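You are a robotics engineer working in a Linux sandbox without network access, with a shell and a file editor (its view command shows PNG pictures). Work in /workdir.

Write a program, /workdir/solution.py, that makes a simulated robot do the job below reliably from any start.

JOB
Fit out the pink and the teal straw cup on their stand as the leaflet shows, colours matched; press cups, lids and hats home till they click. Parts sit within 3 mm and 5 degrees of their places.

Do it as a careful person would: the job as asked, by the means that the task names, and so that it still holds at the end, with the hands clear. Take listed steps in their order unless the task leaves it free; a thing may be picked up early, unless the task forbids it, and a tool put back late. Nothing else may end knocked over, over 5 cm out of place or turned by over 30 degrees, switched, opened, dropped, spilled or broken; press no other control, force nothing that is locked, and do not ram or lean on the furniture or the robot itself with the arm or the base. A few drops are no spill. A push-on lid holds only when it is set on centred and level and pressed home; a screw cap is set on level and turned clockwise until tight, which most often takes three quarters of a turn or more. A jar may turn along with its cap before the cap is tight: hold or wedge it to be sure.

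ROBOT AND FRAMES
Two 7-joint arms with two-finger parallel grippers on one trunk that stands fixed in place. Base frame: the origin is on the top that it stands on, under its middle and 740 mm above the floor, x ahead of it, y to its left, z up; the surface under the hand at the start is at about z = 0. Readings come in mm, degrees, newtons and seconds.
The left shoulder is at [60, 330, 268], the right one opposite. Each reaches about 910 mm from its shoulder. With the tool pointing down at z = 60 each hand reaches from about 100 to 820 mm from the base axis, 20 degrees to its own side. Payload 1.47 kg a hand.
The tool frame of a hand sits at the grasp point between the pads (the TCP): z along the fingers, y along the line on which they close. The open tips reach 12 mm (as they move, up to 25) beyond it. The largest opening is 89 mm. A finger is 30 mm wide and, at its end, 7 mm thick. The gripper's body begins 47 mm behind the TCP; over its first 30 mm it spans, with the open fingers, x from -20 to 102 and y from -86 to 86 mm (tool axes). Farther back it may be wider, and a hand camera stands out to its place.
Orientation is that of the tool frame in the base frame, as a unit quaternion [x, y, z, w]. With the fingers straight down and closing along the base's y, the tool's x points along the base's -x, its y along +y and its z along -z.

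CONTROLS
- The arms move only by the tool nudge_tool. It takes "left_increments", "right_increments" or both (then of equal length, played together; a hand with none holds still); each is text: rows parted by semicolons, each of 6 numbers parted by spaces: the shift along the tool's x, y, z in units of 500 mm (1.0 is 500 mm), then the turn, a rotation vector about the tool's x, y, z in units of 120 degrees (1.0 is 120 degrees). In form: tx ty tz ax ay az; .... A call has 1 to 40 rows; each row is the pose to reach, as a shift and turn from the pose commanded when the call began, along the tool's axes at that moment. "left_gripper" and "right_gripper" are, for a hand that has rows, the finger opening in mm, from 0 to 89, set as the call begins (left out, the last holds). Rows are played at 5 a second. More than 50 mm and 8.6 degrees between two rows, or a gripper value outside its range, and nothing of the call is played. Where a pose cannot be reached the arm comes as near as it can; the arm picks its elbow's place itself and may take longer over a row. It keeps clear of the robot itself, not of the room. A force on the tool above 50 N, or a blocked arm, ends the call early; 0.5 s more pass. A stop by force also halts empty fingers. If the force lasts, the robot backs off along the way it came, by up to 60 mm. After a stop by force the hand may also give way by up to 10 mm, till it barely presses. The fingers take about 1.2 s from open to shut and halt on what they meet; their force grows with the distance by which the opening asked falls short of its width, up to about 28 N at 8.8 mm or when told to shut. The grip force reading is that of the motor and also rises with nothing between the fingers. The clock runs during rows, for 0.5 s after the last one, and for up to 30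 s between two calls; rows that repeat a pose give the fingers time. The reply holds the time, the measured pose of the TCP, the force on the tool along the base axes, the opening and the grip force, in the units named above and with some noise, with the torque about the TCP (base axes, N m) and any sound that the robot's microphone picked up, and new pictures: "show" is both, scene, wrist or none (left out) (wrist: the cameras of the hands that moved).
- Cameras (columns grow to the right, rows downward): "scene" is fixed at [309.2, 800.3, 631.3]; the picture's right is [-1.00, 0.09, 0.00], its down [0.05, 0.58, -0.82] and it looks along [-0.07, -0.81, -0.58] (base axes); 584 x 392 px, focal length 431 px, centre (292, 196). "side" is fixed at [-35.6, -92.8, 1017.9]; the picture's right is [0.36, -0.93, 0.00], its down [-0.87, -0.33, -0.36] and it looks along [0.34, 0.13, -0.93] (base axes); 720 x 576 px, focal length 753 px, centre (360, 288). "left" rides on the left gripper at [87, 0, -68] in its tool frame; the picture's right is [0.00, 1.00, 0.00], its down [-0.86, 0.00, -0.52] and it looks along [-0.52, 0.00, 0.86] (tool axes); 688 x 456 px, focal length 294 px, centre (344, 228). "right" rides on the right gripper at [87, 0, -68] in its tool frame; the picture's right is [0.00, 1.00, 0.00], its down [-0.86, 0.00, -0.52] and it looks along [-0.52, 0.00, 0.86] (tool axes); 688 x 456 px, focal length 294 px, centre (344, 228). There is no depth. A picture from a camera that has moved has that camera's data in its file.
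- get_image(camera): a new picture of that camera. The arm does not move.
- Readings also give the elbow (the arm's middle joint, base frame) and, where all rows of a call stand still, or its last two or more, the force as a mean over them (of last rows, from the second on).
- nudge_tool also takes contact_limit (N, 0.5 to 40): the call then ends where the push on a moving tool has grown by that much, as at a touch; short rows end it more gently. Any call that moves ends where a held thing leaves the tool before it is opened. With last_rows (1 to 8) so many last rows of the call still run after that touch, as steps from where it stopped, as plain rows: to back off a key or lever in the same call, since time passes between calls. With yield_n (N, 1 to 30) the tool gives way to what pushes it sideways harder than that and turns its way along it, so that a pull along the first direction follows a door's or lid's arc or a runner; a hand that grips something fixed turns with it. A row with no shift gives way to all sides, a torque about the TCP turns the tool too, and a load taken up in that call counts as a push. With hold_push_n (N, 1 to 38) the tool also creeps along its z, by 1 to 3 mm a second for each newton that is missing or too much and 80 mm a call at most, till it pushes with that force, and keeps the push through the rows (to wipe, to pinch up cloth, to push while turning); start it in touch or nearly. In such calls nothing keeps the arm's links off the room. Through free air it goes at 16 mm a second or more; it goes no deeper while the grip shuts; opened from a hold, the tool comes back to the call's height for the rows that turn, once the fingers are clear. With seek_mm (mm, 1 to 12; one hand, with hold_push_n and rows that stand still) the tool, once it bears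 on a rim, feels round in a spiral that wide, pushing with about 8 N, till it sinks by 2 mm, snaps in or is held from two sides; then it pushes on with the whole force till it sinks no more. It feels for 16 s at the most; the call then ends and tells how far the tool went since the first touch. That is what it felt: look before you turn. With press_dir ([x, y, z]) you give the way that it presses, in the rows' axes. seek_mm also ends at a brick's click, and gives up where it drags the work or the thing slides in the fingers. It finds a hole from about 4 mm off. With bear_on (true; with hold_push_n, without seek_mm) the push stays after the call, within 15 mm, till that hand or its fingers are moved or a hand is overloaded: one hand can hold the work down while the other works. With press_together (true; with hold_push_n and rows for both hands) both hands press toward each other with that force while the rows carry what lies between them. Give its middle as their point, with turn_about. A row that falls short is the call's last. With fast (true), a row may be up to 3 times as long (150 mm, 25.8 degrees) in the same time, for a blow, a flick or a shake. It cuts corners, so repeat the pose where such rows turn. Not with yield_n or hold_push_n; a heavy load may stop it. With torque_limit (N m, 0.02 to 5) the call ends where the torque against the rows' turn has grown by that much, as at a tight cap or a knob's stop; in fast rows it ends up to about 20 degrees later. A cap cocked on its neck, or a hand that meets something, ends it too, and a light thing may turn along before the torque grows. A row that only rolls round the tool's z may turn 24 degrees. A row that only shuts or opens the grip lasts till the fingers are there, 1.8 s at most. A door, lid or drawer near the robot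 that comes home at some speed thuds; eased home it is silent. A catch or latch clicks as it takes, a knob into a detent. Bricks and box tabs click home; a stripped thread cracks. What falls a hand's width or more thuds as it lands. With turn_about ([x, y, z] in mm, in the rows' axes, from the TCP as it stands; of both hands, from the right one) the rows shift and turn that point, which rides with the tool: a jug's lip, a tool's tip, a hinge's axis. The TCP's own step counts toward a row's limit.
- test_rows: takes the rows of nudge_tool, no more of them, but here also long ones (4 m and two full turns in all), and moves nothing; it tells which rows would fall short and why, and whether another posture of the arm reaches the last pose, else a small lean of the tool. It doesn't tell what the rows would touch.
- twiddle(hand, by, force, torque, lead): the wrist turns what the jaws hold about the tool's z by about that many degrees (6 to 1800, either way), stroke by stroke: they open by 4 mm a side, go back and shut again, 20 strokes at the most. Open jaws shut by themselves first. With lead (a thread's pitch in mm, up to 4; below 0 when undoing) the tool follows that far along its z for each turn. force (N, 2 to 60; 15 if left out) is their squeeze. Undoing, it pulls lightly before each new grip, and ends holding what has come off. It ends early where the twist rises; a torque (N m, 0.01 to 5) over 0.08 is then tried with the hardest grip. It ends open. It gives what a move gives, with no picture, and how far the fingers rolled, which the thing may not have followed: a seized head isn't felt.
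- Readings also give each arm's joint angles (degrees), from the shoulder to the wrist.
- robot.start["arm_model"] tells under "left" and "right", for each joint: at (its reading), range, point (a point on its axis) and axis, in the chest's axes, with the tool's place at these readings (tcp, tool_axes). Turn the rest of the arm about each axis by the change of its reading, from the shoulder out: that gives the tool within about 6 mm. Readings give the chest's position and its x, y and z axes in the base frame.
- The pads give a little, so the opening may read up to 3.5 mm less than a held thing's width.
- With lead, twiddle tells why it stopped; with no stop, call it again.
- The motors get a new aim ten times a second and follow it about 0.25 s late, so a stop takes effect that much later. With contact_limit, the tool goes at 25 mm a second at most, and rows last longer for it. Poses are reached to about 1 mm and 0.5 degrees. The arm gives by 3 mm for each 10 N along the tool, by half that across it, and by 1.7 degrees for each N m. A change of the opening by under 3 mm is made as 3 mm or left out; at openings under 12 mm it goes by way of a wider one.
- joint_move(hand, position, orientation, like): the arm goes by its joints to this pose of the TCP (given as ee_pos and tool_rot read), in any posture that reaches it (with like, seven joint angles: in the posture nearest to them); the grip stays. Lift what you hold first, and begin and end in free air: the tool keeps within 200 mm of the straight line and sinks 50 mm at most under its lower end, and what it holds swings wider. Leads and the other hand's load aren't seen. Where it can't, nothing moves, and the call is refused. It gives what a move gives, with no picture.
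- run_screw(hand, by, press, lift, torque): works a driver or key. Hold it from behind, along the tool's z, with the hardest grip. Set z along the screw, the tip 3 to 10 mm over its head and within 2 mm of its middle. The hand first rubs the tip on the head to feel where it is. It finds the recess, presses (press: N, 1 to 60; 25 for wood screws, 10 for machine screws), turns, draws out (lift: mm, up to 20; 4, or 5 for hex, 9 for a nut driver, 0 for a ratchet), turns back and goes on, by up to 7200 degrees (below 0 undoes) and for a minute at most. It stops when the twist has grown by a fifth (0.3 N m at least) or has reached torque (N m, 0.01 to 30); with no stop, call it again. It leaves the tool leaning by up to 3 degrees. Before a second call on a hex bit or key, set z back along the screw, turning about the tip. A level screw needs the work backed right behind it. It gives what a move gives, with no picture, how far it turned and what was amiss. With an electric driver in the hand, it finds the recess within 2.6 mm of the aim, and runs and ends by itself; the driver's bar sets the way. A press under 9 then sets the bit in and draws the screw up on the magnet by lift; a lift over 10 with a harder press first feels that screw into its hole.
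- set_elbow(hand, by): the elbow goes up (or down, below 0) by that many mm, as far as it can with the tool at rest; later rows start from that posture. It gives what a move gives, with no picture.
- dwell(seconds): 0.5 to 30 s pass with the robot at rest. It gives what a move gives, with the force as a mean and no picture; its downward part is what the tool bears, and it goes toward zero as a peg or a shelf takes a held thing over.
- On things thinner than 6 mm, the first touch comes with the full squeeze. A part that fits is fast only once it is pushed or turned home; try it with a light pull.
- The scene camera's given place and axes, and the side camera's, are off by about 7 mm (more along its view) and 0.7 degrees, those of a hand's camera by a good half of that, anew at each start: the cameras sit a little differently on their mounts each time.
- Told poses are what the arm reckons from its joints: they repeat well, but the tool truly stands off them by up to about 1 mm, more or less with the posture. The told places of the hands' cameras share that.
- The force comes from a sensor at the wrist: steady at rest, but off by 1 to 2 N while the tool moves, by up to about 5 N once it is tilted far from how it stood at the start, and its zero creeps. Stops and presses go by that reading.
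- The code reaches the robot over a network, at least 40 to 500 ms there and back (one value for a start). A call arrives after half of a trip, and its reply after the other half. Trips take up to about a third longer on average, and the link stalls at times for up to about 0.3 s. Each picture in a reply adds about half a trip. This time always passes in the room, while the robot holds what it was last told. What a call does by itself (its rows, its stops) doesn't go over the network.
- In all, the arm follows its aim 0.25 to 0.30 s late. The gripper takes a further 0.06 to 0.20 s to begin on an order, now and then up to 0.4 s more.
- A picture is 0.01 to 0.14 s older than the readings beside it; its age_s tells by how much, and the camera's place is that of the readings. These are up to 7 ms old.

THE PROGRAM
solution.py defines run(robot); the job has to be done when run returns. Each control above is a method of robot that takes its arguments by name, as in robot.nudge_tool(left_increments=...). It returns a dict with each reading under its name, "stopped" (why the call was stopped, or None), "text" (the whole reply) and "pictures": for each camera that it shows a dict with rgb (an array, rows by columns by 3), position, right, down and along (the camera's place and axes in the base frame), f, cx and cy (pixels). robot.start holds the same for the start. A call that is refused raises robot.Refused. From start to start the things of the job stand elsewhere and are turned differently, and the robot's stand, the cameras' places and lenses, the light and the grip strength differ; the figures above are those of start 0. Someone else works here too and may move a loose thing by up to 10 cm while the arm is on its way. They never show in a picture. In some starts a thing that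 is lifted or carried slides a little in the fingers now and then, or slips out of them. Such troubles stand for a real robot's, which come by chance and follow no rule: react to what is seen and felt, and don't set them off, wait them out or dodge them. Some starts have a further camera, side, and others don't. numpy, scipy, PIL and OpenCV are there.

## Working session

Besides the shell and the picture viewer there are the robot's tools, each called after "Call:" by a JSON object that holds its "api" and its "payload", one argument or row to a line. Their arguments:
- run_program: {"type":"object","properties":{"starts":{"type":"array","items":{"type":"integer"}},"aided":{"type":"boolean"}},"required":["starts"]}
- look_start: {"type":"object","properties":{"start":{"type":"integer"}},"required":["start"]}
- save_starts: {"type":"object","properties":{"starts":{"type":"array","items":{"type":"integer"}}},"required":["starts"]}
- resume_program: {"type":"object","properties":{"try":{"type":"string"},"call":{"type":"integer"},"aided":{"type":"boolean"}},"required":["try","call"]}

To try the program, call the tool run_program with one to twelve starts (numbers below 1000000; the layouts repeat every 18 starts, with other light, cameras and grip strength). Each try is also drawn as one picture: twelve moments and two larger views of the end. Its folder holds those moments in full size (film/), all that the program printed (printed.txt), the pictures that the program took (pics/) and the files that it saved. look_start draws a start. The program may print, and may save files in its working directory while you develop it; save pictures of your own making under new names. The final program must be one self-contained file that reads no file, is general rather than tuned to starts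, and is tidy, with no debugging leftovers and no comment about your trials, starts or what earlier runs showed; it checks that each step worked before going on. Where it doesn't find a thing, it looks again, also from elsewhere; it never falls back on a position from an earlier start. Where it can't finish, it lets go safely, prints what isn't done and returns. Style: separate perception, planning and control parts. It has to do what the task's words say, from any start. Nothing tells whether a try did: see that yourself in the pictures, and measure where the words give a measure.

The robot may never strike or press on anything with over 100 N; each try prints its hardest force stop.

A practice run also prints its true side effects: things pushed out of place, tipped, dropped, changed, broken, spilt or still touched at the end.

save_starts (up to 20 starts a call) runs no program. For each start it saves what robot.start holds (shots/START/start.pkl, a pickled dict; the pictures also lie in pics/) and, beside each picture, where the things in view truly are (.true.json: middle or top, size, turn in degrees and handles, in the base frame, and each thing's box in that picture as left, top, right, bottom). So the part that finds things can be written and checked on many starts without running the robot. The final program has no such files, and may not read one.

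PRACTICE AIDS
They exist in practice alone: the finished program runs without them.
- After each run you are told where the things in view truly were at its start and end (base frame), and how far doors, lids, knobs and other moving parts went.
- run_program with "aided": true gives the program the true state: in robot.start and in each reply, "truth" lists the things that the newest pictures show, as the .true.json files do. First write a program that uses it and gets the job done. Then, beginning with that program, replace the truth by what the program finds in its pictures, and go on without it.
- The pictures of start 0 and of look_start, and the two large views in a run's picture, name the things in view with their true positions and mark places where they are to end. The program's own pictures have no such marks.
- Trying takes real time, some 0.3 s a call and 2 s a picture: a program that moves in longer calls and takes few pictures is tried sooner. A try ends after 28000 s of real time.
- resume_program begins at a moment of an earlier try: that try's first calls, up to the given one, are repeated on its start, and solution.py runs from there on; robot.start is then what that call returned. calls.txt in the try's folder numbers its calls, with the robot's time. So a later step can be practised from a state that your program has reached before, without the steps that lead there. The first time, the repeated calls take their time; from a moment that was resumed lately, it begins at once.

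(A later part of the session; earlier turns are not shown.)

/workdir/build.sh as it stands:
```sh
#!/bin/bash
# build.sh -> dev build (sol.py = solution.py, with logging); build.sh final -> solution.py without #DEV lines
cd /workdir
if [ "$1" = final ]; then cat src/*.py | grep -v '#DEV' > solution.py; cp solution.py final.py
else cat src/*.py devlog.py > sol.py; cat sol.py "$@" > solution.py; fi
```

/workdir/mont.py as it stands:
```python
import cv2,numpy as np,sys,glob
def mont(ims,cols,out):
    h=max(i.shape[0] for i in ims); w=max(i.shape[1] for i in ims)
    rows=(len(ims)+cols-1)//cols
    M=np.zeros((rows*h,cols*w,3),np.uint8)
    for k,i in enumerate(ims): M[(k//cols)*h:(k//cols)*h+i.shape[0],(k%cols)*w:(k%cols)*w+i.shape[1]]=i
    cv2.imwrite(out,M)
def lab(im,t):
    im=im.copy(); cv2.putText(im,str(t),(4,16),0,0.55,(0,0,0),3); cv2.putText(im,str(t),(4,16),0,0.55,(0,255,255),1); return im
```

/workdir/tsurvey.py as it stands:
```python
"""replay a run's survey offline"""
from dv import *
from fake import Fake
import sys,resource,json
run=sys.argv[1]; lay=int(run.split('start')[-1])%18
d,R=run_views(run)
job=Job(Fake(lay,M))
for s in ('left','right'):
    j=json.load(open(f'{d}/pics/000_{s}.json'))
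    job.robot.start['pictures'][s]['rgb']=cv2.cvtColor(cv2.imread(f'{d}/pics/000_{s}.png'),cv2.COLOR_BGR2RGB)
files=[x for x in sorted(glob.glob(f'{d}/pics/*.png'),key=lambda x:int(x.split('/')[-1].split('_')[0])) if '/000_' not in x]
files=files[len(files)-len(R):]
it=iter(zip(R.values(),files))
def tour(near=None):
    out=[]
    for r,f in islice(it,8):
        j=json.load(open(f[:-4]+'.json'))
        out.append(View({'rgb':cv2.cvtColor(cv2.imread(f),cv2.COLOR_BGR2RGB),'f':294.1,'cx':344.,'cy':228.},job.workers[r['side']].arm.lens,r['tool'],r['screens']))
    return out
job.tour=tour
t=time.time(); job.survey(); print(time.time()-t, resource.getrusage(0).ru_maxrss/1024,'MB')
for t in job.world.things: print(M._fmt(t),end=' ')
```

```bash
cd /workdir; grep -h search runs/040_start405/dev.txt runs/040_start411/dev.txt runs/040_start399/dev.txt | head -12 | cut -c1-200; grep -c . /dev/null; for r in runs/0[34]*_start*; do [ -f $r/dev.txt ] && grep -m2 search $r/dev.txt | cut -c1-100 | tr '\n' ' ' | grep -v 'search 16 16' | sed "s|^|$r |" ; done | grep -v '^$' | tail -40
```

```text
#25 search 16 16
#25 search []
#337 search [('lid', 6)] <lidp [339.3, -162.3, 18.6] t0.9 h2>
#539 search [('charm', None)] <charm [314.0, -139.3, 11.7] t0.5 h14>
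#26 search 16 16
#26 search []
#126 search [('cup', 6)] <cupp [321.3, -213.0, 34.7] t88.9 h151>
#378 search [('lid', 7)] <lidt [388.5, 416.6, 16.4] t0.6 h1>
#24 search 16 16
#24 search []
#121 search [('cup', 6)] <cupp [321.9, -348.6, 33.2] t89.6 h80>
0
runs/032_start211 #24 search [('hat', 7)] <hatt [137.7, 381.2, 7.7] t108.7 h85> #47 search [] 
runs/033_start360 #27 search 16 15 #27 search [('board', None)] <boardp [268.1, -221.1, 31.4] t0.0 h5> 
runs/033_start365 #24 search 16 15 #24 search [('hat', 7)] <hatt [412.7, 431.3, 13.9] t107.0 h148> 
runs/033_start368 #24 search 16 15 #24 search [('board', None)] 
runs/033_start371 #24 search 16 15 #24 search [('hat', 7)] <hatt [440.2, 333.9, 13.7] t107.1 h128> 
runs/034_start370 #27 search 16 15 #27 search [('board', None)] <boardt [326.9, 367.8, 32.1] t0.2 h7> 
runs/034_start374 #25 search 16 15 #25 search [('board', None)] 
runs/034_start379 #27 search 16 15 #27 search [('cup', 7)] 
runs/037_start383 #24 search 16 15 #24 search [('hat', 7)] <hatt [413.5, 431.3, 14.8] t106.0 h148> 
runs/037_start388 #26 search 16 15 #26 search [('board', None)] <boardt [326.7, 368.3, 32.1] t0.2 h7> 
runs/037_start389 #25 search 16 15 #25 search [('hat', 7)] <hatt [440.5, 333.5, 13.9] t108.0 h125> 
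runs/037_start391 #24 search 16 15 #24 search [('board', None)] 
runs/040_start401 #26 search 16 15 #26 search [('hat', 7)] <hatt [413.4, 430.5, 13.9] t108.2 h145> 
runs/040_start402 #24 search 16 15 #24 search [('board', None)] 
runs/040_start407 #26 search 16 15 #26 search [('hat', 7)] <hatt [439.5, 334.0, 14.3] t106.3 h128> 
runs/042_start419 #24 search 16 14 #24 search [('board', None), ('board', None)] <boardp [320.2, -205.1, 31.2] t0.2 h-6> 
```

```bash
cd /workdir; mkdir -p /tmp/old; cat src_v12/*.py devlog.py > /tmp/old/sol.py; cp dv.py fake.py mont.py tsurvey.py /tmp/old/; (python /tmp/old/tsurvey.py 040_start405 > a.txt &  python /tmp/old/tsurvey.py 040_start411 > b.txt; wait); cat a.txt; echo; cat b.txt
```

```text
71.97803568840027 333.89453125 MB
<leaflet [585.1, 20.5, 132.2] t62.0 h5> <stand [361.6, 58.7, 13.0] t0.0 h91> <boardp [337.9, -219.3, 31.6] t0.0 h-2> <boott [346.0, 335.4, 21.5] t0.0 h-15> <ringt [420.8, 280.3, 41.1] t0.0 h86> <ringp [423.8, -170.7, 41.1] t0.0 h88> <lidp [338.4, -162.9, 18.3] t0.0 h-2> <lidt [323.8, 237.7, 17.5] t0.0 h-1> <cupp [339.7, -293.8, 66.6] t0.0 h1> <charm [246.7, -215.5, 21.5] t0.0 h28> <charm [248.2, 342.6, 20.8] t0.0 h26> <hatp [321.2, -235.2, 15.7] t106.0 h153> <hatt [211.0, 236.5, 16.0] t105.4 h-160> <strawp [427.9, -310.8, 90.5] t0.2 h-2> <strawt [434.4, 419.8, 90.5] t0.2 h-4> <cupt [346.9, 414.0, 65.4] t0.0 h2> 
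61.39215683937073 332.765625 MB
<leaflet [563.8, 147.2, 132.2] t62.0 h1> <stand [337.0, 58.9, 11.9] t0.0 h-177> <boardp [328.8, -170.7, 31.5] t0.0 h-0> <boardt [335.8, 378.4, 31.5] t0.0 h-1> <boott [232.4, 278.7, 20.9] t0.0 h-25> <bootp [231.7, -74.8, 20.9] t0.0 h-3> <ringp [413.8, -120.9, 40.3] t0.0 h90> <lidt [330.5, 348.5, 17.0] t0.0 h1> <lidp [315.7, -96.8, 17.2] t0.0 h3> <cupp [360.7, -234.2, 34.8] t90.0 h152> <charm [245.7, 379.5, 20.7] t0.0 h29> <charm [238.5, -170.7, 21.0] t0.0 h30> <strawp [418.8, -260.9, 90.5] t0.1 h-1> <hatt [219.5, 430.9, 15.5] t105.4 h-161> <hatp [316.1, -34.4, 7.5] t106.7 h-83> <strawt [427.3, 467.5, 87.4] t0.6 h-2> <ringt [420.8, 327.3, 39.3] t0.0 h89> <cupt [366.2, 457.4, 32.1] t90.0 h-19> 
```

```bash
cd /workdir; cp -r src src_v13; ./build.sh
```

```text
(no output)
```

Call:
{"api": "run_program", "payload": {
  "starts": [421,428,419,430,402,432,433,434],
  "aided": true
}}

```text
start 421: the program ran to its end; ended at 1469 s after 672 calls; force stops 0; side effects: none; picture: runs/043_start421/film.png
truly, at the start (base frame, mm): white cup stand middle [231.0, 37.0, 13.0], turned -161.0 degrees; pink cup boot middle [183.0, -136.0, 21.0], turned 11.0 degrees; pink handle ring middle [376.0, -170.0, 40.0], turned -89.0 degrees; pink straw middle [383.0, -310.0, 91.0], turned -89.0 degrees; snowflake charm middle [202.0, -222.0, 21.0], turned -89.0 degrees; teal cup boot middle [193.0, 255.0, 21.0], turned -90.0 degrees; teal handle ring middle [363.0, 280.0, 40.0], turned -90.0 degrees; teal straw middle [368.0, 420.0, 91.0], turned -90.0 degrees; snowflake charm middle [188.0, 330.0, 21.0], turned -90.0 degrees; pink glitter cup middle [297.0, -296.0, 66.0], turned -89.0 degrees; pink cup lid middle [286.0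, -191.0, 17.0], turned -89.0 degrees; pink straw hat middle [242.0, -274.0, 16.0], turned 91.0 degrees; teal glitter cup middle [279.0, 378.0, 35.0], turned -54.0 degrees; teal cup lid middle [273.0, 300.0, 17.0], turned -90.0 degrees; teal straw hat middle [144.0, 406.0, 7.0], turned 138.0 degrees; leaflet middle [553.0, -3.0, 133.0], turned -88.0 degrees
truly, at the end (base frame, mm): white cup stand middle [231.0, 37.0, 13.0], turned -161.0 degrees; pink cup boot middle [295.0, 59.0, 29.0], turned -30.0 degrees; pink handle ring middle [296.0, 59.0, 100.0], turned 19.0 degrees; pink straw middle [295.0, 60.0, 113.0], turned -26.0 degrees; snowflake charm middle [295.0, 59.0, 149.0], turned -101.0 degrees; teal cup boot middle [167.0, 14.0, 29.0], turned -55.0 degrees; teal handle ring middle [168.0, 14.0, 100.0], turned -160.0 degrees; teal straw middle [168.0, 14.0, 113.0], turned -176.0 degrees; snowflake charm middle [168.0, 14.0, 149.0], turned -162.0 degrees; pink glitter cup middle [295.0, 59.0, 78.0], turned -11.0 degrees; pink cup lid middle [295.0, 59.0, 136.0], turned -85.0 degrees; pink straw hat middle [295.0, 59.0, 199.0], turned -77.0 degrees; teal glitter cup middle [167.0, 14.0, 78.0], turned -8.0 degrees; teal cup lid middle [167.0, 14.0, 136.0], turned -154.0 degrees; teal straw hat middle [168.0, 14.0, 199.0], turned -32.0 degrees; pink parts board middle [292.0, -221.0, 32.0], turned -89.0 degrees
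Setback at the teal cup: the cup is not seen where it was.

start 428: the program ran to its end; ended at 1428 s after 630 calls; force stops 0; side effects: none; picture: runs/043_start428/film.png
truly, at the start (base frame, mm): white cup stand middle [227.0, -34.0, 13.0], turned -21.0 degrees; pink cup boot middle [179.0, -184.0, 19.0], turned -147.0 degrees; pink handle ring middle [352.0, -262.0, 40.0], turned -88.0 degrees; pink straw middle [362.0, -402.0, 91.0], turned -88.0 degrees; snowflake charm middle [179.0, -319.0, 21.0], turned -88.0 degrees; teal cup boot middle [201.0, 130.0, 21.0], turned 43.0 degrees; teal handle ring middle [378.0, 174.0, 40.0], turned -89.0 degrees; teal straw middle [381.0, 314.0, 91.0], turned -89.0 degrees; snowflake charm middle [202.0, 222.0, 21.0], turned -89.0 degrees; pink glitter cup middle [277.0, -390.0, 66.0], turned -88.0 degrees; pink cup lid middle [271.0, -256.0, 17.0], turned 7.0 degrees; pink straw hat middle [333.0, -395.0, 15.0], turned -67.0 degrees; teal glitter cup middle [296.0, 298.0, 66.0], turned -89.0 degrees; teal cup lid middle [297.0, 192.0, 17.0], turned 1.0 degrees; teal straw hat middle [201.0, 297.0, 22.0], turned -89.0 degrees; teal parts board middle [292.0, 223.0, 32.0], turned -89.0 degrees
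truly, at the end (base frame, mm): white cup stand middle [227.0, -34.0, 13.0], turned -21.0 degrees; pink cup boot middle [164.0, -9.0, 29.0], turned -155.0 degrees; pink handle ring middle [164.0, -9.0, 100.0], turned -21.0 degrees; pink straw middle [165.0, -9.0, 113.0], turned -5.0 degrees; snowflake charm middle [164.0, -9.0, 149.0], turned -21.0 degrees; teal cup boot middle [290.0, -58.0, 29.0], turned 67.0 degrees; teal handle ring middle [290.0, -57.0, 100.0], turned 159.0 degrees; teal straw middle [290.0, -57.0, 113.0], turned -139.0 degrees; snowflake charm middle [290.0, -58.0, 149.0], turned -79.0 degrees; pink glitter cup middle [164.0, -9.0, 78.0], turned -64.0 degrees; pink cup lid middle [164.0, -9.0, 136.0], turned 17.0 degrees; pink straw hat middle [163.0, -10.0, 199.0], turned 61.0 degrees; teal glitter cup middle [290.0, -58.0, 78.0], turned -138.0 degrees; teal cup lid middle [290.0, -58.0, 136.0], turned -5.0 degrees; teal straw hat middle [290.0, -57.0, 199.0], turned 104.0 degrees; pink parts board middle [269.0, -315.0, 32.0], turned -88.0 degrees

start 419: the program ran to its end; ended at 1622 s after 720 calls; force stops 0; side effects: none; picture: runs/043_start419/film.png
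truly, at the start (base frame, mm): white cup stand middle [378.0, 102.0, 13.0], turned -92.0 degrees; pink cup boot middle [228.0, -106.0, 21.0], turned 24.0 degrees; pink handle ring middle [410.0, -162.0, 40.0], turned -96.0 degrees; pink straw middle [401.0, -302.0, 91.0], turned -96.0 degrees; snowflake charm middle [231.0, -195.0, 21.0], turned -96.0 degrees; teal cup boot middle [217.0, 453.0, 21.0], turned 32.0 degrees; teal handle ring middle [415.0, 332.0, 40.0], turned -89.0 degrees; teal straw middle [418.0, 472.0, 91.0], turned -89.0 degrees; snowflake charm middle [239.0, 380.0, 21.0], turned -89.0 degrees; pink glitter cup middle [308.0, -251.0, 35.0], turned -179.0 degrees; pink cup lid middle [336.0, -162.0, 17.0], turned 176.0 degrees; pink straw hat middle [207.0, -237.0, 16.0], turned -11.0 degrees; teal glitter cup middle [305.0, 397.0, 35.0], turned 179.0 degrees; teal cup lid middle [244.0, 269.0, 17.0], turned -83.0 degrees; teal straw hat middle [412.0, 430.0, 15.0], turned 4.0 degrees; teal parts board middle [329.0, 381.0, 32.0], turned -89.0 degrees
truly, at the end (base frame, mm): white cup stand middle [378.0, 102.0, 13.0], turned -92.0 degrees; pink cup boot middle [382.0, 170.0, 29.0], turned -67.0 degrees; pink handle ring middle [381.0, 170.0, 100.0], turned 88.0 degrees; pink straw middle [382.0, 170.0, 113.0], turned -22.0 degrees; snowflake charm middle [382.0, 170.0, 149.0], turned -154.0 degrees; teal cup boot middle [376.0, 34.0, 29.0], turned -13.0 degrees; teal handle ring middle [376.0, 34.0, 100.0], turned -92.0 degrees; teal straw middle [376.0, 33.0, 113.0], turned -152.0 degrees; snowflake charm middle [376.0, 33.0, 149.0], turned -94.0 degrees; pink glitter cup middle [382.0, 170.0, 78.0], turned 165.0 degrees; pink cup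 lid middle [382.0, 170.0, 136.0], turned 160.0 degrees; pink straw hat middle [382.0, 170.0, 199.0], turned -38.0 degrees; teal glitter cup middle [376.0, 34.0, 78.0], turned -99.0 degrees; teal cup lid middle [376.0, 34.0, 136.0], turned -99.0 degrees; teal straw hat middle [376.0, 33.0, 199.0], turned 78.0 degrees; teal parts board middle [329.0, 381.0, 32.0], turned -89.0 degrees
Setback at the pink cup: the cup has moved.
Setback at the teal cup: the cup has moved.
Setback at the teal cup: the cup is not seen where it was.
Setback at the teal cup: the cup is not seen where it was.
Setback at the teal cup: the cup has moved.
Setback at the teal cup: the cup has moved.

start 430: the program ran to its end; ended at 1419 s after 763 calls; force stops 0; side effects: none; picture: runs/043_start430/film.png
truly, at the start (base frame, mm): white cup stand middle [302.0, 54.0, 13.0], turned -65.0 degrees; pink cup boot middle [238.0, -153.0, 21.0], turned -100.0 degrees; pink handle ring middle [402.0, -206.0, 40.0], turned -100.0 degrees; pink straw middle [383.0, -345.0, 91.0], turned -100.0 degrees; snowflake charm middle [221.0, -226.0, 21.0], turned -100.0 degrees; teal cup boot middle [243.0, 255.0, 21.0], turned -90.0 degrees; teal handle ring middle [413.0, 280.0, 40.0], turned -90.0 degrees; teal straw middle [418.0, 420.0, 91.0], turned -90.0 degrees; snowflake charm middle [238.0, 330.0, 21.0], turned -90.0 degrees; pink glitter cup middle [313.0, -292.0, 35.0], turned -7.0 degrees; pink cup lid middle [310.0, -210.0, 17.0], turned -100.0 degrees; pink straw hat middle [208.0, -300.0, 22.0], turned -100.0 degrees; teal glitter cup middle [333.0, 405.0, 66.0], turned -90.0 degrees; teal cup lid middle [323.0, 300.0, 17.0], turned -90.0 degrees; teal straw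 hat middle [179.0, 396.0, 7.0], turned 153.0 degrees; pink parts board middle [309.0, -241.0, 32.0], turned -100.0 degrees
truly, at the end (base frame, mm): white cup stand middle [302.0, 54.0, 13.0], turned -65.0 degrees; pink cup boot middle [274.0, 116.0, 29.0], turned -119.0 degrees; pink handle ring middle [274.0, 117.0, 99.0], turned -63.0 degrees; pink straw middle [274.0, 115.0, 112.0], turned -10.0 degrees; snowflake charm middle [274.0, 116.0, 149.0], turned -125.0 degrees; teal cup boot middle [331.0, -8.0, 29.0], turned -95.0 degrees; teal handle ring middle [331.0, -7.0, 100.0], turned 115.0 degrees; teal straw middle [332.0, -8.0, 113.0], turned -145.0 degrees; snowflake charm middle [331.0, -8.0, 149.0], turned -125.0 degrees; pink glitter cup middle [274.0, 116.0, 77.0], turned -107.0 degrees; pink cup lid middle [274.0, 116.0, 136.0], turned -103.0 degrees; pink straw hat middle [274.0, 116.0, 199.0], turned -97.0 degrees; teal glitter cup middle [331.0, -8.0, 78.0], turned -169.0 degrees; teal cup lid middle [331.0, -8.0, 136.0], turned -33.0 degrees; teal straw hat middle [332.0, -8.0, 199.0], turned -97.0 degrees; pink parts board middle [309.0, -241.0, 32.0], turned -100.0 degrees
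Setback at the pink cup: the cup is not where it was.
Setback at the teal lid: the lid is not seen where it was.
Setback at the pink straw: the straw has moved.
Setback at the pink charm: the charm does not sit right.

start 402: the program ran to its end; ended at 1263 s after 684 calls; force stops 0; side effects: none; picture: runs/043_start402/film.png
truly, at the start (base frame, mm): white cup stand middle [327.0, -56.0, 13.0], turned 176.0 degrees; pink cup boot middle [243.0, -195.0, 21.0], turned -90.0 degrees; pink handle ring middle [413.0, -220.0, 40.0], turned -90.0 degrees; pink straw middle [418.0, -360.0, 91.0], turned -90.0 degrees; snowflake charm middle [238.0, -270.0, 21.0], turned -90.0 degrees; teal cup boot middle [258.0, 152.0, 20.0], turned -54.0 degrees; teal handle ring middle [378.0, 161.0, 31.0], turned 17.0 degrees; teal straw middle [383.0, 385.0, 91.0], turned -85.0 degrees; snowflake charm middle [211.0, 280.0, 21.0], turned -85.0 degrees; pink glitter cup middle [333.0, -345.0, 66.0], turned -90.0 degrees; pink cup lid middle [332.0, -219.0, 17.0], turned 119.0 degrees; pink straw hat middle [400.0, -316.0, 16.0], turned 106.0 degrees; teal glitter cup middle [287.0, 335.0, 35.0], turned -69.0 degrees; teal cup lid middle [299.0, 257.0, 17.0], turned -85.0 degrees; teal straw hat middle [397.0, 332.0, 15.0], turned 23.0 degrees; leaflet middle [585.0, 18.0, 133.0], turned -95.0 degrees
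truly, at the end (base frame, mm): white cup stand middle [327.0, -56.0, 13.0], turned 176.0 degrees; pink cup boot middle [395.0, -61.0, 29.0], turned -78.0 degrees; pink handle ring middle [395.0, -61.0, 100.0], turned -4.0 degrees; pink straw middle [394.0, -61.0, 113.0], turned -50.0 degrees; snowflake charm middle [395.0, -61.0, 149.0], turned -124.0 degrees; teal cup boot middle [259.0, -52.0, 29.0], turned -94.0 degrees; teal handle ring middle [260.0, -52.0, 100.0], turned -4.0 degrees; teal straw middle [259.0, -53.0, 113.0], turned -135.0 degrees; snowflake charm middle [259.0, -52.0, 149.0], turned 175.0 degrees; pink glitter cup middle [395.0, -61.0, 78.0], turned -49.0 degrees; pink cup lid middle [395.0, -61.0, 136.0], turned 160.0 degrees; pink straw hat middle [394.0, -60.0, 199.0], turned -44.0 degrees; teal glitter cup middle [259.0, -52.0, 78.0], turned 55.0 degrees; teal cup lid middle [259.0, -52.0, 136.0], turned 149.0 degrees; teal straw hat middle [259.0, -52.0, 199.0], turned 63.0 degrees; pink parts board middle [328.0, -270.0, 32.0], turned -90.0 degrees
Setback at the teal lid: the left arm was stopped: stopped (left hand): the held thing left the tool; the commanded pose is now the measured one.

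start 432: the program ran to its end; ended at 1219 s after 616 calls; force stops 0; side effects: none; picture: runs/043_start432/film.png
truly, at the start (base frame, mm): white cup stand middle [231.0, 64.0, 13.0], turned 9.0 degrees; pink cup boot middle [151.0, -158.0, 21.0], turned -108.0 degrees; pink handle ring middle [367.0, -218.0, 35.0], turned 74.0 degrees; pink straw middle [365.0, -303.0, 91.0], turned -85.0 degrees; snowflake charm middle [178.0, -229.0, 21.0], turned -85.0 degrees; teal cup boot middle [277.0, 193.0, 19.0], turned -17.0 degrees; teal handle ring middle [363.0, 280.0, 40.0], turned -90.0 degrees; teal straw middle [368.0, 420.0, 91.0], turned -90.0 degrees; snowflake charm middle [188.0, 330.0, 21.0], turned -90.0 degrees; pink glitter cup middle [279.0, -295.0, 66.0], turned -85.0 degrees; pink cup lid middle [260.0, -191.0, 17.0], turned -85.0 degrees; pink straw hat middle [200.0, -284.0, 16.0], turned 16.0 degrees; teal glitter cup middle [283.0, 405.0, 66.0], turned -90.0 degrees; teal cup lid middle [273.0, 300.0, 17.0], turned -90.0 degrees; teal straw hat middle [225.0, 377.0, 15.0], turned 155.0 degrees; teal parts board middle [278.0, 330.0, 32.0], turned -90.0 degrees
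truly, at the end (base frame, mm): white cup stand middle [231.0, 64.0, 13.0], turned 9.0 degrees; pink cup boot middle [164.0, 53.0, 29.0], turned -146.0 degrees; pink handle ring middle [164.0, 54.0, 100.0], turned -172.0 degrees; pink straw middle [165.0, 53.0, 113.0], turned -14.0 degrees; snowflake charm middle [164.0, 54.0, 149.0], turned -51.0 degrees; teal cup boot middle [299.0, 74.0, 29.0], turned -36.0 degrees; teal handle ring middle [299.0, 74.0, 100.0], turned -171.0 degrees; teal straw middle [299.0, 74.0, 113.0], turned -155.0 degrees; snowflake charm middle [299.0, 75.0, 149.0], turned -111.0 degrees; pink glitter cup middle [164.0, 53.0, 78.0], turned -76.0 degrees; pink cup lid middle [164.0, 53.0, 136.0], turned 43.0 degrees; pink straw hat middle [164.0, 54.0, 199.0], turned 1.0 degrees; teal glitter cup middle [299.0, 74.0, 78.0], turned -138.0 degrees; teal cup lid middle [299.0, 74.0, 136.0], turned -141.0 degrees; teal straw hat middle [299.0, 74.0, 199.0], turned 17.0 degrees; pink parts board middle [268.0, -221.0, 32.0], turned -85.0 degrees

start 433: the program ran to its end; ended at 1122 s after 648 calls; force stops 0; side effects: none; picture: runs/043_start433/film.png
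truly, at the start (base frame, mm): white cup stand middle [328.0, 26.0, 13.0], turned 4.0 degrees; pink cup boot middle [243.0, -145.0, 21.0], turned -90.0 degrees; pink handle ring middle [413.0, -170.0, 40.0], turned -90.0 degrees; pink straw middle [418.0, -310.0, 91.0], turned -90.0 degrees; snowflake charm middle [238.0, -220.0, 21.0], turned -90.0 degrees; teal cup boot middle [219.0, 193.0, 19.0], turned 80.0 degrees; teal handle ring middle [409.0, 276.0, 40.0], turned -91.0 degrees; teal straw middle [416.0, 416.0, 91.0], turned -91.0 degrees; snowflake charm middle [235.0, 330.0, 21.0], turned -91.0 degrees; pink glitter cup middle [333.0, -295.0, 66.0], turned -90.0 degrees; pink cup lid middle [323.0, -190.0, 17.0], turned -90.0 degrees; pink straw hat middle [288.0, -75.0, 7.0], turned -135.0 degrees; teal glitter cup middle [331.0, 403.0, 66.0], turned -91.0 degrees; teal cup lid middle [320.0, 325.0, 17.0], turned 113.0 degrees; teal straw hat middle [263.0, 177.0, 7.0], turned 40.0 degrees; pink parts board middle [328.0, -220.0, 32.0], turned -90.0 degrees
truly, at the end (base frame, mm): white cup stand middle [328.0, 26.0, 13.0], turned 4.0 degrees; pink cup boot middle [261.0, 21.0, 29.0], turned -102.0 degrees; pink handle ring middle [261.0, 21.0, 100.0], turned 4.0 degrees; pink straw middle [260.0, 22.0, 113.0], turned -24.0 degrees; snowflake charm middle [261.0, 21.0, 149.0], turned -55.0 degrees; teal cup boot middle [395.0, 32.0, 29.0], turned 116.0 degrees; teal handle ring middle [396.0, 32.0, 100.0], turned -175.0 degrees; teal straw middle [395.0, 32.0, 113.0], turned -131.0 degrees; snowflake charm middle [395.0, 33.0, 149.0], turned -117.0 degrees; pink glitter cup middle [261.0, 21.0, 78.0], turned -41.0 degrees; pink cup lid middle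 [261.0, 21.0, 136.0], turned -56.0 degrees; pink straw hat middle [260.0, 22.0, 199.0], turned -33.0 degrees; teal glitter cup middle [395.0, 32.0, 78.0], turned -150.0 degrees; teal cup lid middle [395.0, 32.0, 136.0], turned 72.0 degrees; teal straw hat middle [395.0, 33.0, 199.0], turned 74.0 degrees; pink parts board middle [328.0, -220.0, 32.0], turned -90.0 degrees

start 434: the program ran to its end; ended at 746 s after 309 calls; force stops 0; side effects: sc cup teal on the floor; picture: runs/043_start434/film.png
truly, at the start (base frame, mm): white cup stand middle [345.0, -40.0, 13.0], turned -93.0 degrees; pink cup boot middle [224.0, -189.0, 20.0], turned 157.0 degrees; pink handle ring middle [413.0, -270.0, 40.0], turned -90.0 degrees; pink straw middle [418.0, -410.0, 91.0], turned -90.0 degrees; snowflake charm middle [238.0, -320.0, 21.0], turned -90.0 degrees; teal cup boot middle [207.0, 170.0, 21.0], turned -96.0 degrees; teal handle ring middle [379.0, 177.0, 40.0], turned -96.0 degrees; teal straw middle [398.0, 316.0, 91.0], turned -96.0 degrees; snowflake charm middle [210.0, 245.0, 21.0], turned -96.0 degrees; pink glitter cup middle [297.0, -391.0, 35.0], turned 136.0 degrees; pink cup lid middle [323.0, -290.0, 17.0], turned -90.0 degrees; pink straw hat middle [175.0, -371.0, 7.0], turned -65.0 degrees; teal glitter cup middle [239.0, 326.0, 35.0], turned 108.0 degrees; teal cup lid middle [291.0, 206.0, 17.0], turned -96.0 degrees; teal straw hat middle [257.0, 152.0, 15.0], turned 174.0 degrees; leaflet middle [590.0, -176.0, 133.0], turned -83.0 degrees
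truly, at the end (base frame, mm): white cup stand middle [345.0, -40.0, 13.0], turned -93.0 degrees; pink cup boot middle [348.0, 27.0, 29.0], turned 139.0 degrees; pink handle ring middle [413.0, -270.0, 40.0], turned -90.0 degrees; pink straw middle [418.0, -410.0, 91.0], turned -90.0 degrees; snowflake charm middle [238.0, -320.0, 21.0], turned -90.0 degrees; teal cup boot middle [342.0, -108.0, 29.0], turned -53.0 degrees; teal handle ring middle [379.0, 177.0, 40.0], turned -96.0 degrees; teal straw middle [398.0, 316.0, 91.0], turned -96.0 degrees; snowflake charm middle [210.0, 245.0, 21.0], turned -96.0 degrees; pink glitter cup middle [348.0, 27.0, 78.0], turned -30.0 degrees; pink cup lid middle [323.0, -290.0, 17.0], turned -90.0 degrees; pink straw hat middle [175.0, -371.0, 7.0], turned -65.0 degrees; teal glitter cup middle [72.0, 816.0, -713.0], turned -13.0 degrees; teal cup lid middle [291.0, 206.0, 17.0], turned -96.0 degrees; teal straw hat middle [257.0, 152.0, 15.0], turned 174.0 degrees; pink parts board middle [328.0, -320.0, 32.0], turned -90.0 degrees
Setback at the teal cup: the left arm was stopped: stopped (left hand): the held thing left the tool; the commanded pose is now the measured one.
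Stopped: the cup was not found. Not done: teal cup, pink ring, teal ring, pink lid, teal lid, pink straw, teal straw, pink charm, teal charm, pink hat, teal hat.
```

```bash
cd /workdir; grep -nE 'TROUBLE|LEANT|DROP|strays|END|EXC|in place|shove|hooks|FAILED|grasp|turned over' runs/043_start434/dev.txt | cut -c1-220; tail -5 runs/043_start434/calls.txt | cut -c1-200
```

```text
59:#184 TROUBLE Mishap('the left arm was stopped: stopped (left hand): the held thing left the tool; the commanded pose is now the measured one')
60:#198 in place? <cupt [339.3, -103.5, 76.2] t1.0 h-93> true [348.0, 27.0, 78.0] t0 y-30.0 [0.14/335] False
74:#227 strays
88:#253 strays
101:#282 strays
115:#308 strays
116:#308 FAILED Traceback (most recent call last):
127:#309 END cpu 298
305 715.9 s get_image
306 723.0 s joint_move
307 724.3 s dwell
308 724.6 s get_image
309 746.2 s joint_move
```

View /workdir/runs/043_start434/film.png

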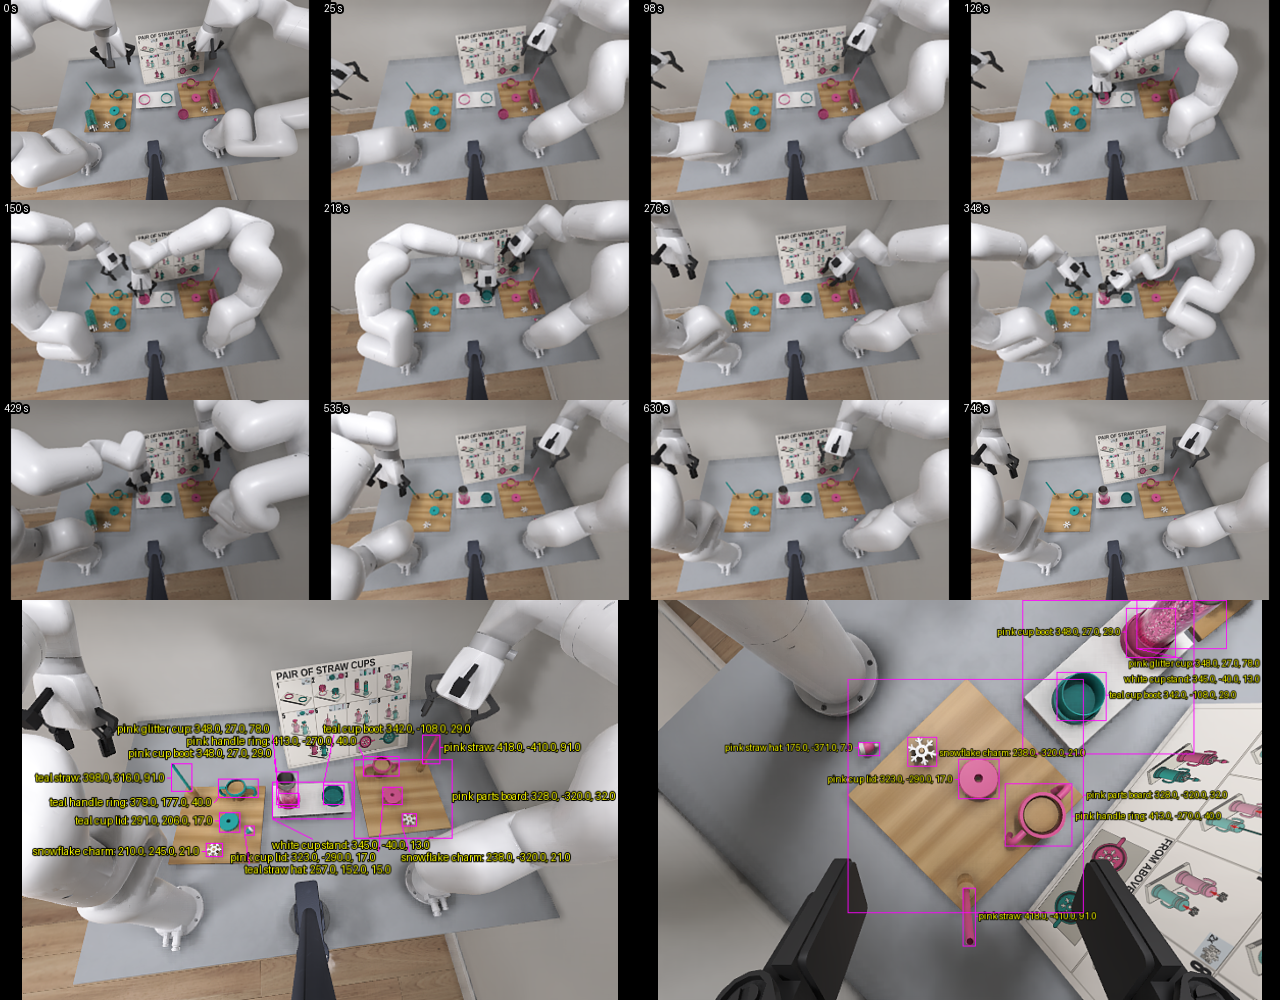

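```bash
cd /workdir; sed -n 48,60p runs/043_start434/dev.txt | cut -c1-260; grep -nE '^#?(17[2-9]|18[0-5])\b' runs/043_start434/replies.txt | cut -c1-420 | head -30; cat devlog.py | head -90
```

```text
#148 result <cupp [347.2, 25.9, 79.6] t0.5 h147> true [348.0, 27.0, 79.0] t0 y-30.0 off [-0.21, -0.07, 1.44, -0.45, -0.38, -0.0] [0.63/413]
#150 ASTRAY right [-60.0, -1.0, 71.0, 120.0, 31.0, 89.0, 7.0] [-55.3, -1.0, 66.3, 120.2, 31.1, 88.8, 6.5]
#161 pressed -1.1 [-1.5, 0.4, 2.3] 48.4 True
#165 === GRASP <cupt [239.6, 327.6, 35.0] t90.0 h16>  cost 12.7 w53.6 open72 lean 30/90 grip [-60.0, -0.0, 16.5] cpu 223
#170 still <cupt [239.6, 327.6, 35.0] t90.0 h16> <cupt [239.9, 326.2, 33.5] t90.1 h91> [0.68/228]
#170 still <ringt [379.3, 177.8, 40.4] t0.0 h84> <ringt [379.6, 177.2, 40.5] t0.1 h84> [0.86/130]
#170 still <lidt [291.7, 206.8, 17.3] t0.0 h-3> <lidt [291.9, 206.2, 17.3] t0.0 h-3> [0.84/156]
#170 still <strawt [397.9, 317.0, 90.5] t0.1 h-2> <strawt [398.9, 316.5, 90.5] t0.1 h-2> [0.93/60]
#170 still <charm [209.5, 246.5, 20.8] t0.0 h24> <charm [210.1, 244.8, 20.8] t0.0 h24> [0.76/209]
#174 still <cupt [239.9, 326.2, 34.8] t90.0 h107> <cupt [240.2, 326.3, 34.1] t89.9 h135> [0.50/284]
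#174 still <cupt [240.2, 326.3, 34.8] t90.0 h108> <cupt [240.0, 326.2, 33.7] t89.9 h119> [0.59/510]
#184 TROUBLE Mishap('the left arm was stopped: stopped (left hand): the held thing left the tool; the commanded pose is now the measured one')
#198 in place? <cupt [339.3, -103.5, 76.2] t1.0 h-93> true [348.0, 27.0, 78.0] t0 y-30.0 [0.14/335] False
172:#172 nudge_tool {'left_increments': '4 rows to [-0.0, -49.2, 85.2, -0.0, -0.0, -0.0]'} 439.8 [245.7, 298.0, 87.8] [-0.4, -0.1, -0.8] [0.06, -0.05, -0.04] 71.4 0.0 [7.8, -26.9, 26.1, 166.7, -10.5, 60.3, -127.5]  ["left joints allow a turn about the tool's z of: [50.0, -300.0]"]
173:#173 dwell {'seconds': 0.5} 441.2 [246.0, 297.7, 88.2] [-0.3, -0.1, -0.5] [0.03, -0.05, -0.03] 71.4 0.0 [7.9, -27.2, 26.0, 166.8, -10.4, 60.2, -127.7]  []
174:#174 get_image {'camera': 'left'}  
175:#175 nudge_tool {'left_increments': '1 rows to [-0.6, -1.9, 4.4, -0.5, 0.6, -1.0]'} 443.1 [246.3, 297.2, 83.2] [-0.7, 0.0, -0.8] [0.05, -0.09, -0.06] 71.4 0.0 [7.1, -25.3, 26.6, 166.5, -11.0, 59.3, -125.8]  ["left joints allow a turn about the tool's z of: [60.0, -310.0]"]
176:#176 nudge_tool {'left_increments': '8 rows to [0.0, 0.0, 40.0, 0.0, 0.0, 0.0]', 'contact_limit': 5.0} 445.6 [239.7, 317.8, 49.3] [-0.6, 0.1, -0.8] [0.04, -0.08, -0.05] 71.4 0.0 [3.3, -20.2, 26.4, 170.7, -16.4, 50.4, -123.0]  ["left joints allow a turn about the tool's z of: [60.0, -130.0]"]
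177:#177 dwell {'seconds': 0.5} 446.9 [239.9, 317.7, 49.5] [-0.6, 0.1, -0.7] [0.03, -0.09, -0.05] 71.4 0.1 [3.4, -20.3, 26.4, 170.7, -16.4, 50.4, -123.0]  []
178:#178 nudge_tool {'left_increments': '2 rows to [0.0, 0.0, 0.0, 0.0, 0.0, 0.0]', 'left_gripper': 43.6} 448.8 [239.9, 317.7, 49.5] [-0.5, 0.2, -0.5] [0.04, -0.07, -0.05] 53.8 27.9 [3.4, -20.2, 26.4, 170.7, -16.4, 50.5, -123.0]  ["left joints allow a turn about the tool's z of: [60.0, -130.0]"]
179:#179 dwell {'seconds': 0.5} 450.1 [239.9, 317.7, 49.5] [-0.5, 0.0, -0.4] [0.06, -0.06, -0.04] 53.8 27.6 [3.4, -20.2, 26.4, 170.7, -16.4, 50.5, -123.0]  []
180:#180 nudge_tool {'left_increments': '12 rows to [0.0, 30.4, -51.7, 0.0, -0.0, -0.0]', 'contact_limit': 14} 453.4 [240.2, 317.3, 108.8] [-0.5, -0.2, -2.3] [0.07, -0.05, -0.06] 53.8 27.7 [7.4, -34.3, 23.5, 167.9, -10.0, 65.5, -132.0]  ["left joints allow a turn about the tool's z of: [50.0, -280.0]"]
181:#181 nudge_tool {'left_increments': '3 rows to [0.0, 41.8, -71.1, 0.0, 0.0, 0.0]'} 454.9 [239.5, 318.0, 192.1] [-0.2, -0.1, -1.8] [0.03, -0.03, -0.04] 53.8 27.9 [8.0, -45.1, 20.6, 159.5, -9.2, 83.0, -139.5]  ["left joints allow a turn about the tool's z of: [130.0, -210.0]"]
182:#182 joint_move {'hand': 'left'} 457.0 [255.3, 333.6, 212.6] [-0.9, 0.3, -2.4] [0.07, -0.06, -0.1] 53.8 28.0 [12.5, -32.0, 25.7, 154.3, -23.4, 90.3, -104.5]  []
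183:#183 joint_move {'hand': 'left'} 459.2 [291.1, 321.3, 237.3] [-1.2, 0.6, -1.6] [0.17, -0.09, -0.18] 43.3 0.1 [14.4, -19.5, 33.0, 149.0, -36.6, 97.1, -70.8] STOP stopped (left hand): the held thing left the tool; the commanded pose is now the measured one ['heard: thud, thud', 'stopped (left hand): the held thing left the tool; the commanded pose is now the measured one']
184:#184 joint_move {'hand': 'left'} 460.9 [255.2, 333.7, 212.0] [-0.6, 0.3, -1.2] [0.1, -0.06, -0.07] 43.3 0.2 [14.0, -31.7, 24.3, 154.3, -23.9, 90.5, -104.0]  []
185:#185 dwell {'seconds': 0.5} 462.3 [255.0, 333.8, 212.8] [-0.7, 0.3, -1.2] [0.1, -0.06, -0.08] 43.3 0.1 [14.0, -31.9, 24.3, 154.3, -23.9, 90.6, -104.0]  ['heard: thud, thud']


# ---- dev only
import pickle, time, re
_LOG = {'f': None, 'calls': 0, 'truth': None, 't0': time.process_time(), 'views': []}
def _fmt(a):
    if isinstance(a, Thing):
        return f"<{a.name}{COLOUR_NAMES.get(a.colour,'')[:1]} {a.middle.round(1).tolist()} t{degrees_between(a.pose[:3,2],Z):.1f} h{heading(a.pose):.0f}>"
    if isinstance(a, Fit): return f'[{a.support:.2f}/{a.count}]'
    if isinstance(a, np.ndarray): return str(a.round(2).tolist())
    return str(a)
def note(*a):
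    if _LOG['f'] is None: _LOG['f'] = open('dev.txt', 'w')
    print(f"#{_LOG['calls']}", *map(_fmt, a), file=_LOG['f'], flush=True)
def _tw(a, b): return twist_between(a, b) * [1, 1, 1, 57.3, 57.3, 57.3]
def _true(thing):
    key = thing.name
    c = [t for t in _LOG['truth'] or [] if t['name'].split()[-1] == key]
    if not c: return ''
    t = min(c, key=lambda t: np.linalg.norm(t['centre'] - thing.middle))
    return f"true {t['centre']} t{t['tilt']} y{t['yaw']}"
def note_view(worker, view):
    _LOG['views'].append(dict(call=_LOG['calls'], side=worker.arm.side, tool=view.tool, error=view.lens.error, gains=view.lens.gains, screens=view.screens,
        things=[(t.name, t.colour, t.pose, t.grip) for t in worker.world.things], truth=_LOG['truth']))
    pickle.dump(_LOG['views'], open('views.pkl', 'wb'))
def note_grasp(part, g, direct):
    t = part.pose @ g.hold
    note('=== GRASP', part, '' if direct else 'REGRASP', f'cost {g.cost:.1f} w{g.pinch.width} open{g.opening:.0f} lean {degrees_between(t[:3,2],-Z):.0f}/{degrees_between(g.hold[:3,2],-Z):.0f}', 'grip', inverse(g.hold)[:3, 3].round(1), f"cpu {time.process_time()-_LOG['t0']:.0f}")
def note_lineup(part, before, stack, fits):
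    m = stack[KINDS[part.name].mate]; note('lineup', part, _true(part), *fits, m, _true(m))
def note_result(part, place, fits):
    note('result', part, _true(part), 'off', (inverse(place) @ part.pose)[:3, 3], *fits)
class Recorder:
    def __init__(s, robot): s.robot = robot; s.start = robot.start; s.Refused = robot.Refused; s.f = open('replies.txt', 'w')
    def __getattr__(s, name):
        def call(**k):
            try: r = getattr(s.robot, name)(**k)
            except s.Refused as e:
                _LOG['calls'] += 1; note('REFUSED', name, k.get('hand'), np.round(k.get('position', 0)), np.round(k.get('like', 0)), 'from', s.__dict__.get('last', {}).get(f"{k.get('hand')}_joint angles"), str(e)[:30]); raise
            _LOG['calls'] += 1
            if 'left_joint angles' in r: s.last = r
            if r.get('truth') is not None: _LOG['truth'] = r['truth']
            args = {a: (f'{b.count(";")+1} rows to {[round(float(x)*m,1) for x,m in zip(b.split(";")[-1].split(),(500,)*3+(120,)*3)]}' if 'increments' in a else b) for a, b in k.items() if a not in ('orientation', 'like', 'position')}
            side = k.get('hand') or next((a.split('_')[0] for a in k if 'increments' in a), None) or s.__dict__.get('side'); s.side = side
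            extra = [l for l in r['text'].split('\n') if not re.match(r'(time|left_|right_|chest|truth|head pan)', l)]
            print(f"#{_LOG['calls']}", name, args, *([r['time']] + [r[f'{side}_{n}'] for n in ('ee_pos', 'contact_force', 'ft_torque', 'gripper_width', 'grasp_force') + ('joint angles',)] if side and 'time' in r else []), 'STOP ' + r['stopped'] if r['stopped'] else '', extra if name != 'get_image' else '', file=s.f, flush=True)
            if name == 'joint_move':
                d = np.abs(np.subtract(r[f'{side}_joint angles'], k['like'])).max()
                if d > 4: note('ASTRAY', side, np.round(k['like']), r[f'{side}_joint angles'])
            if 'leant' in r['text']: note('LEANT', extra); print('LEANT', _LOG['calls'], [l for l in extra if 'leant' in l])
            return r
        return call

def guarded(f):
    import traceback
    try: f()
    except Exception as e:
        note(traceback.format_exc()); print('EXC', repr(e)[:150])
    note('END cpu', round(time.process_time()))
    return True
def note_trace():
    import traceback; note('FAILED', traceback.format_exc())
```

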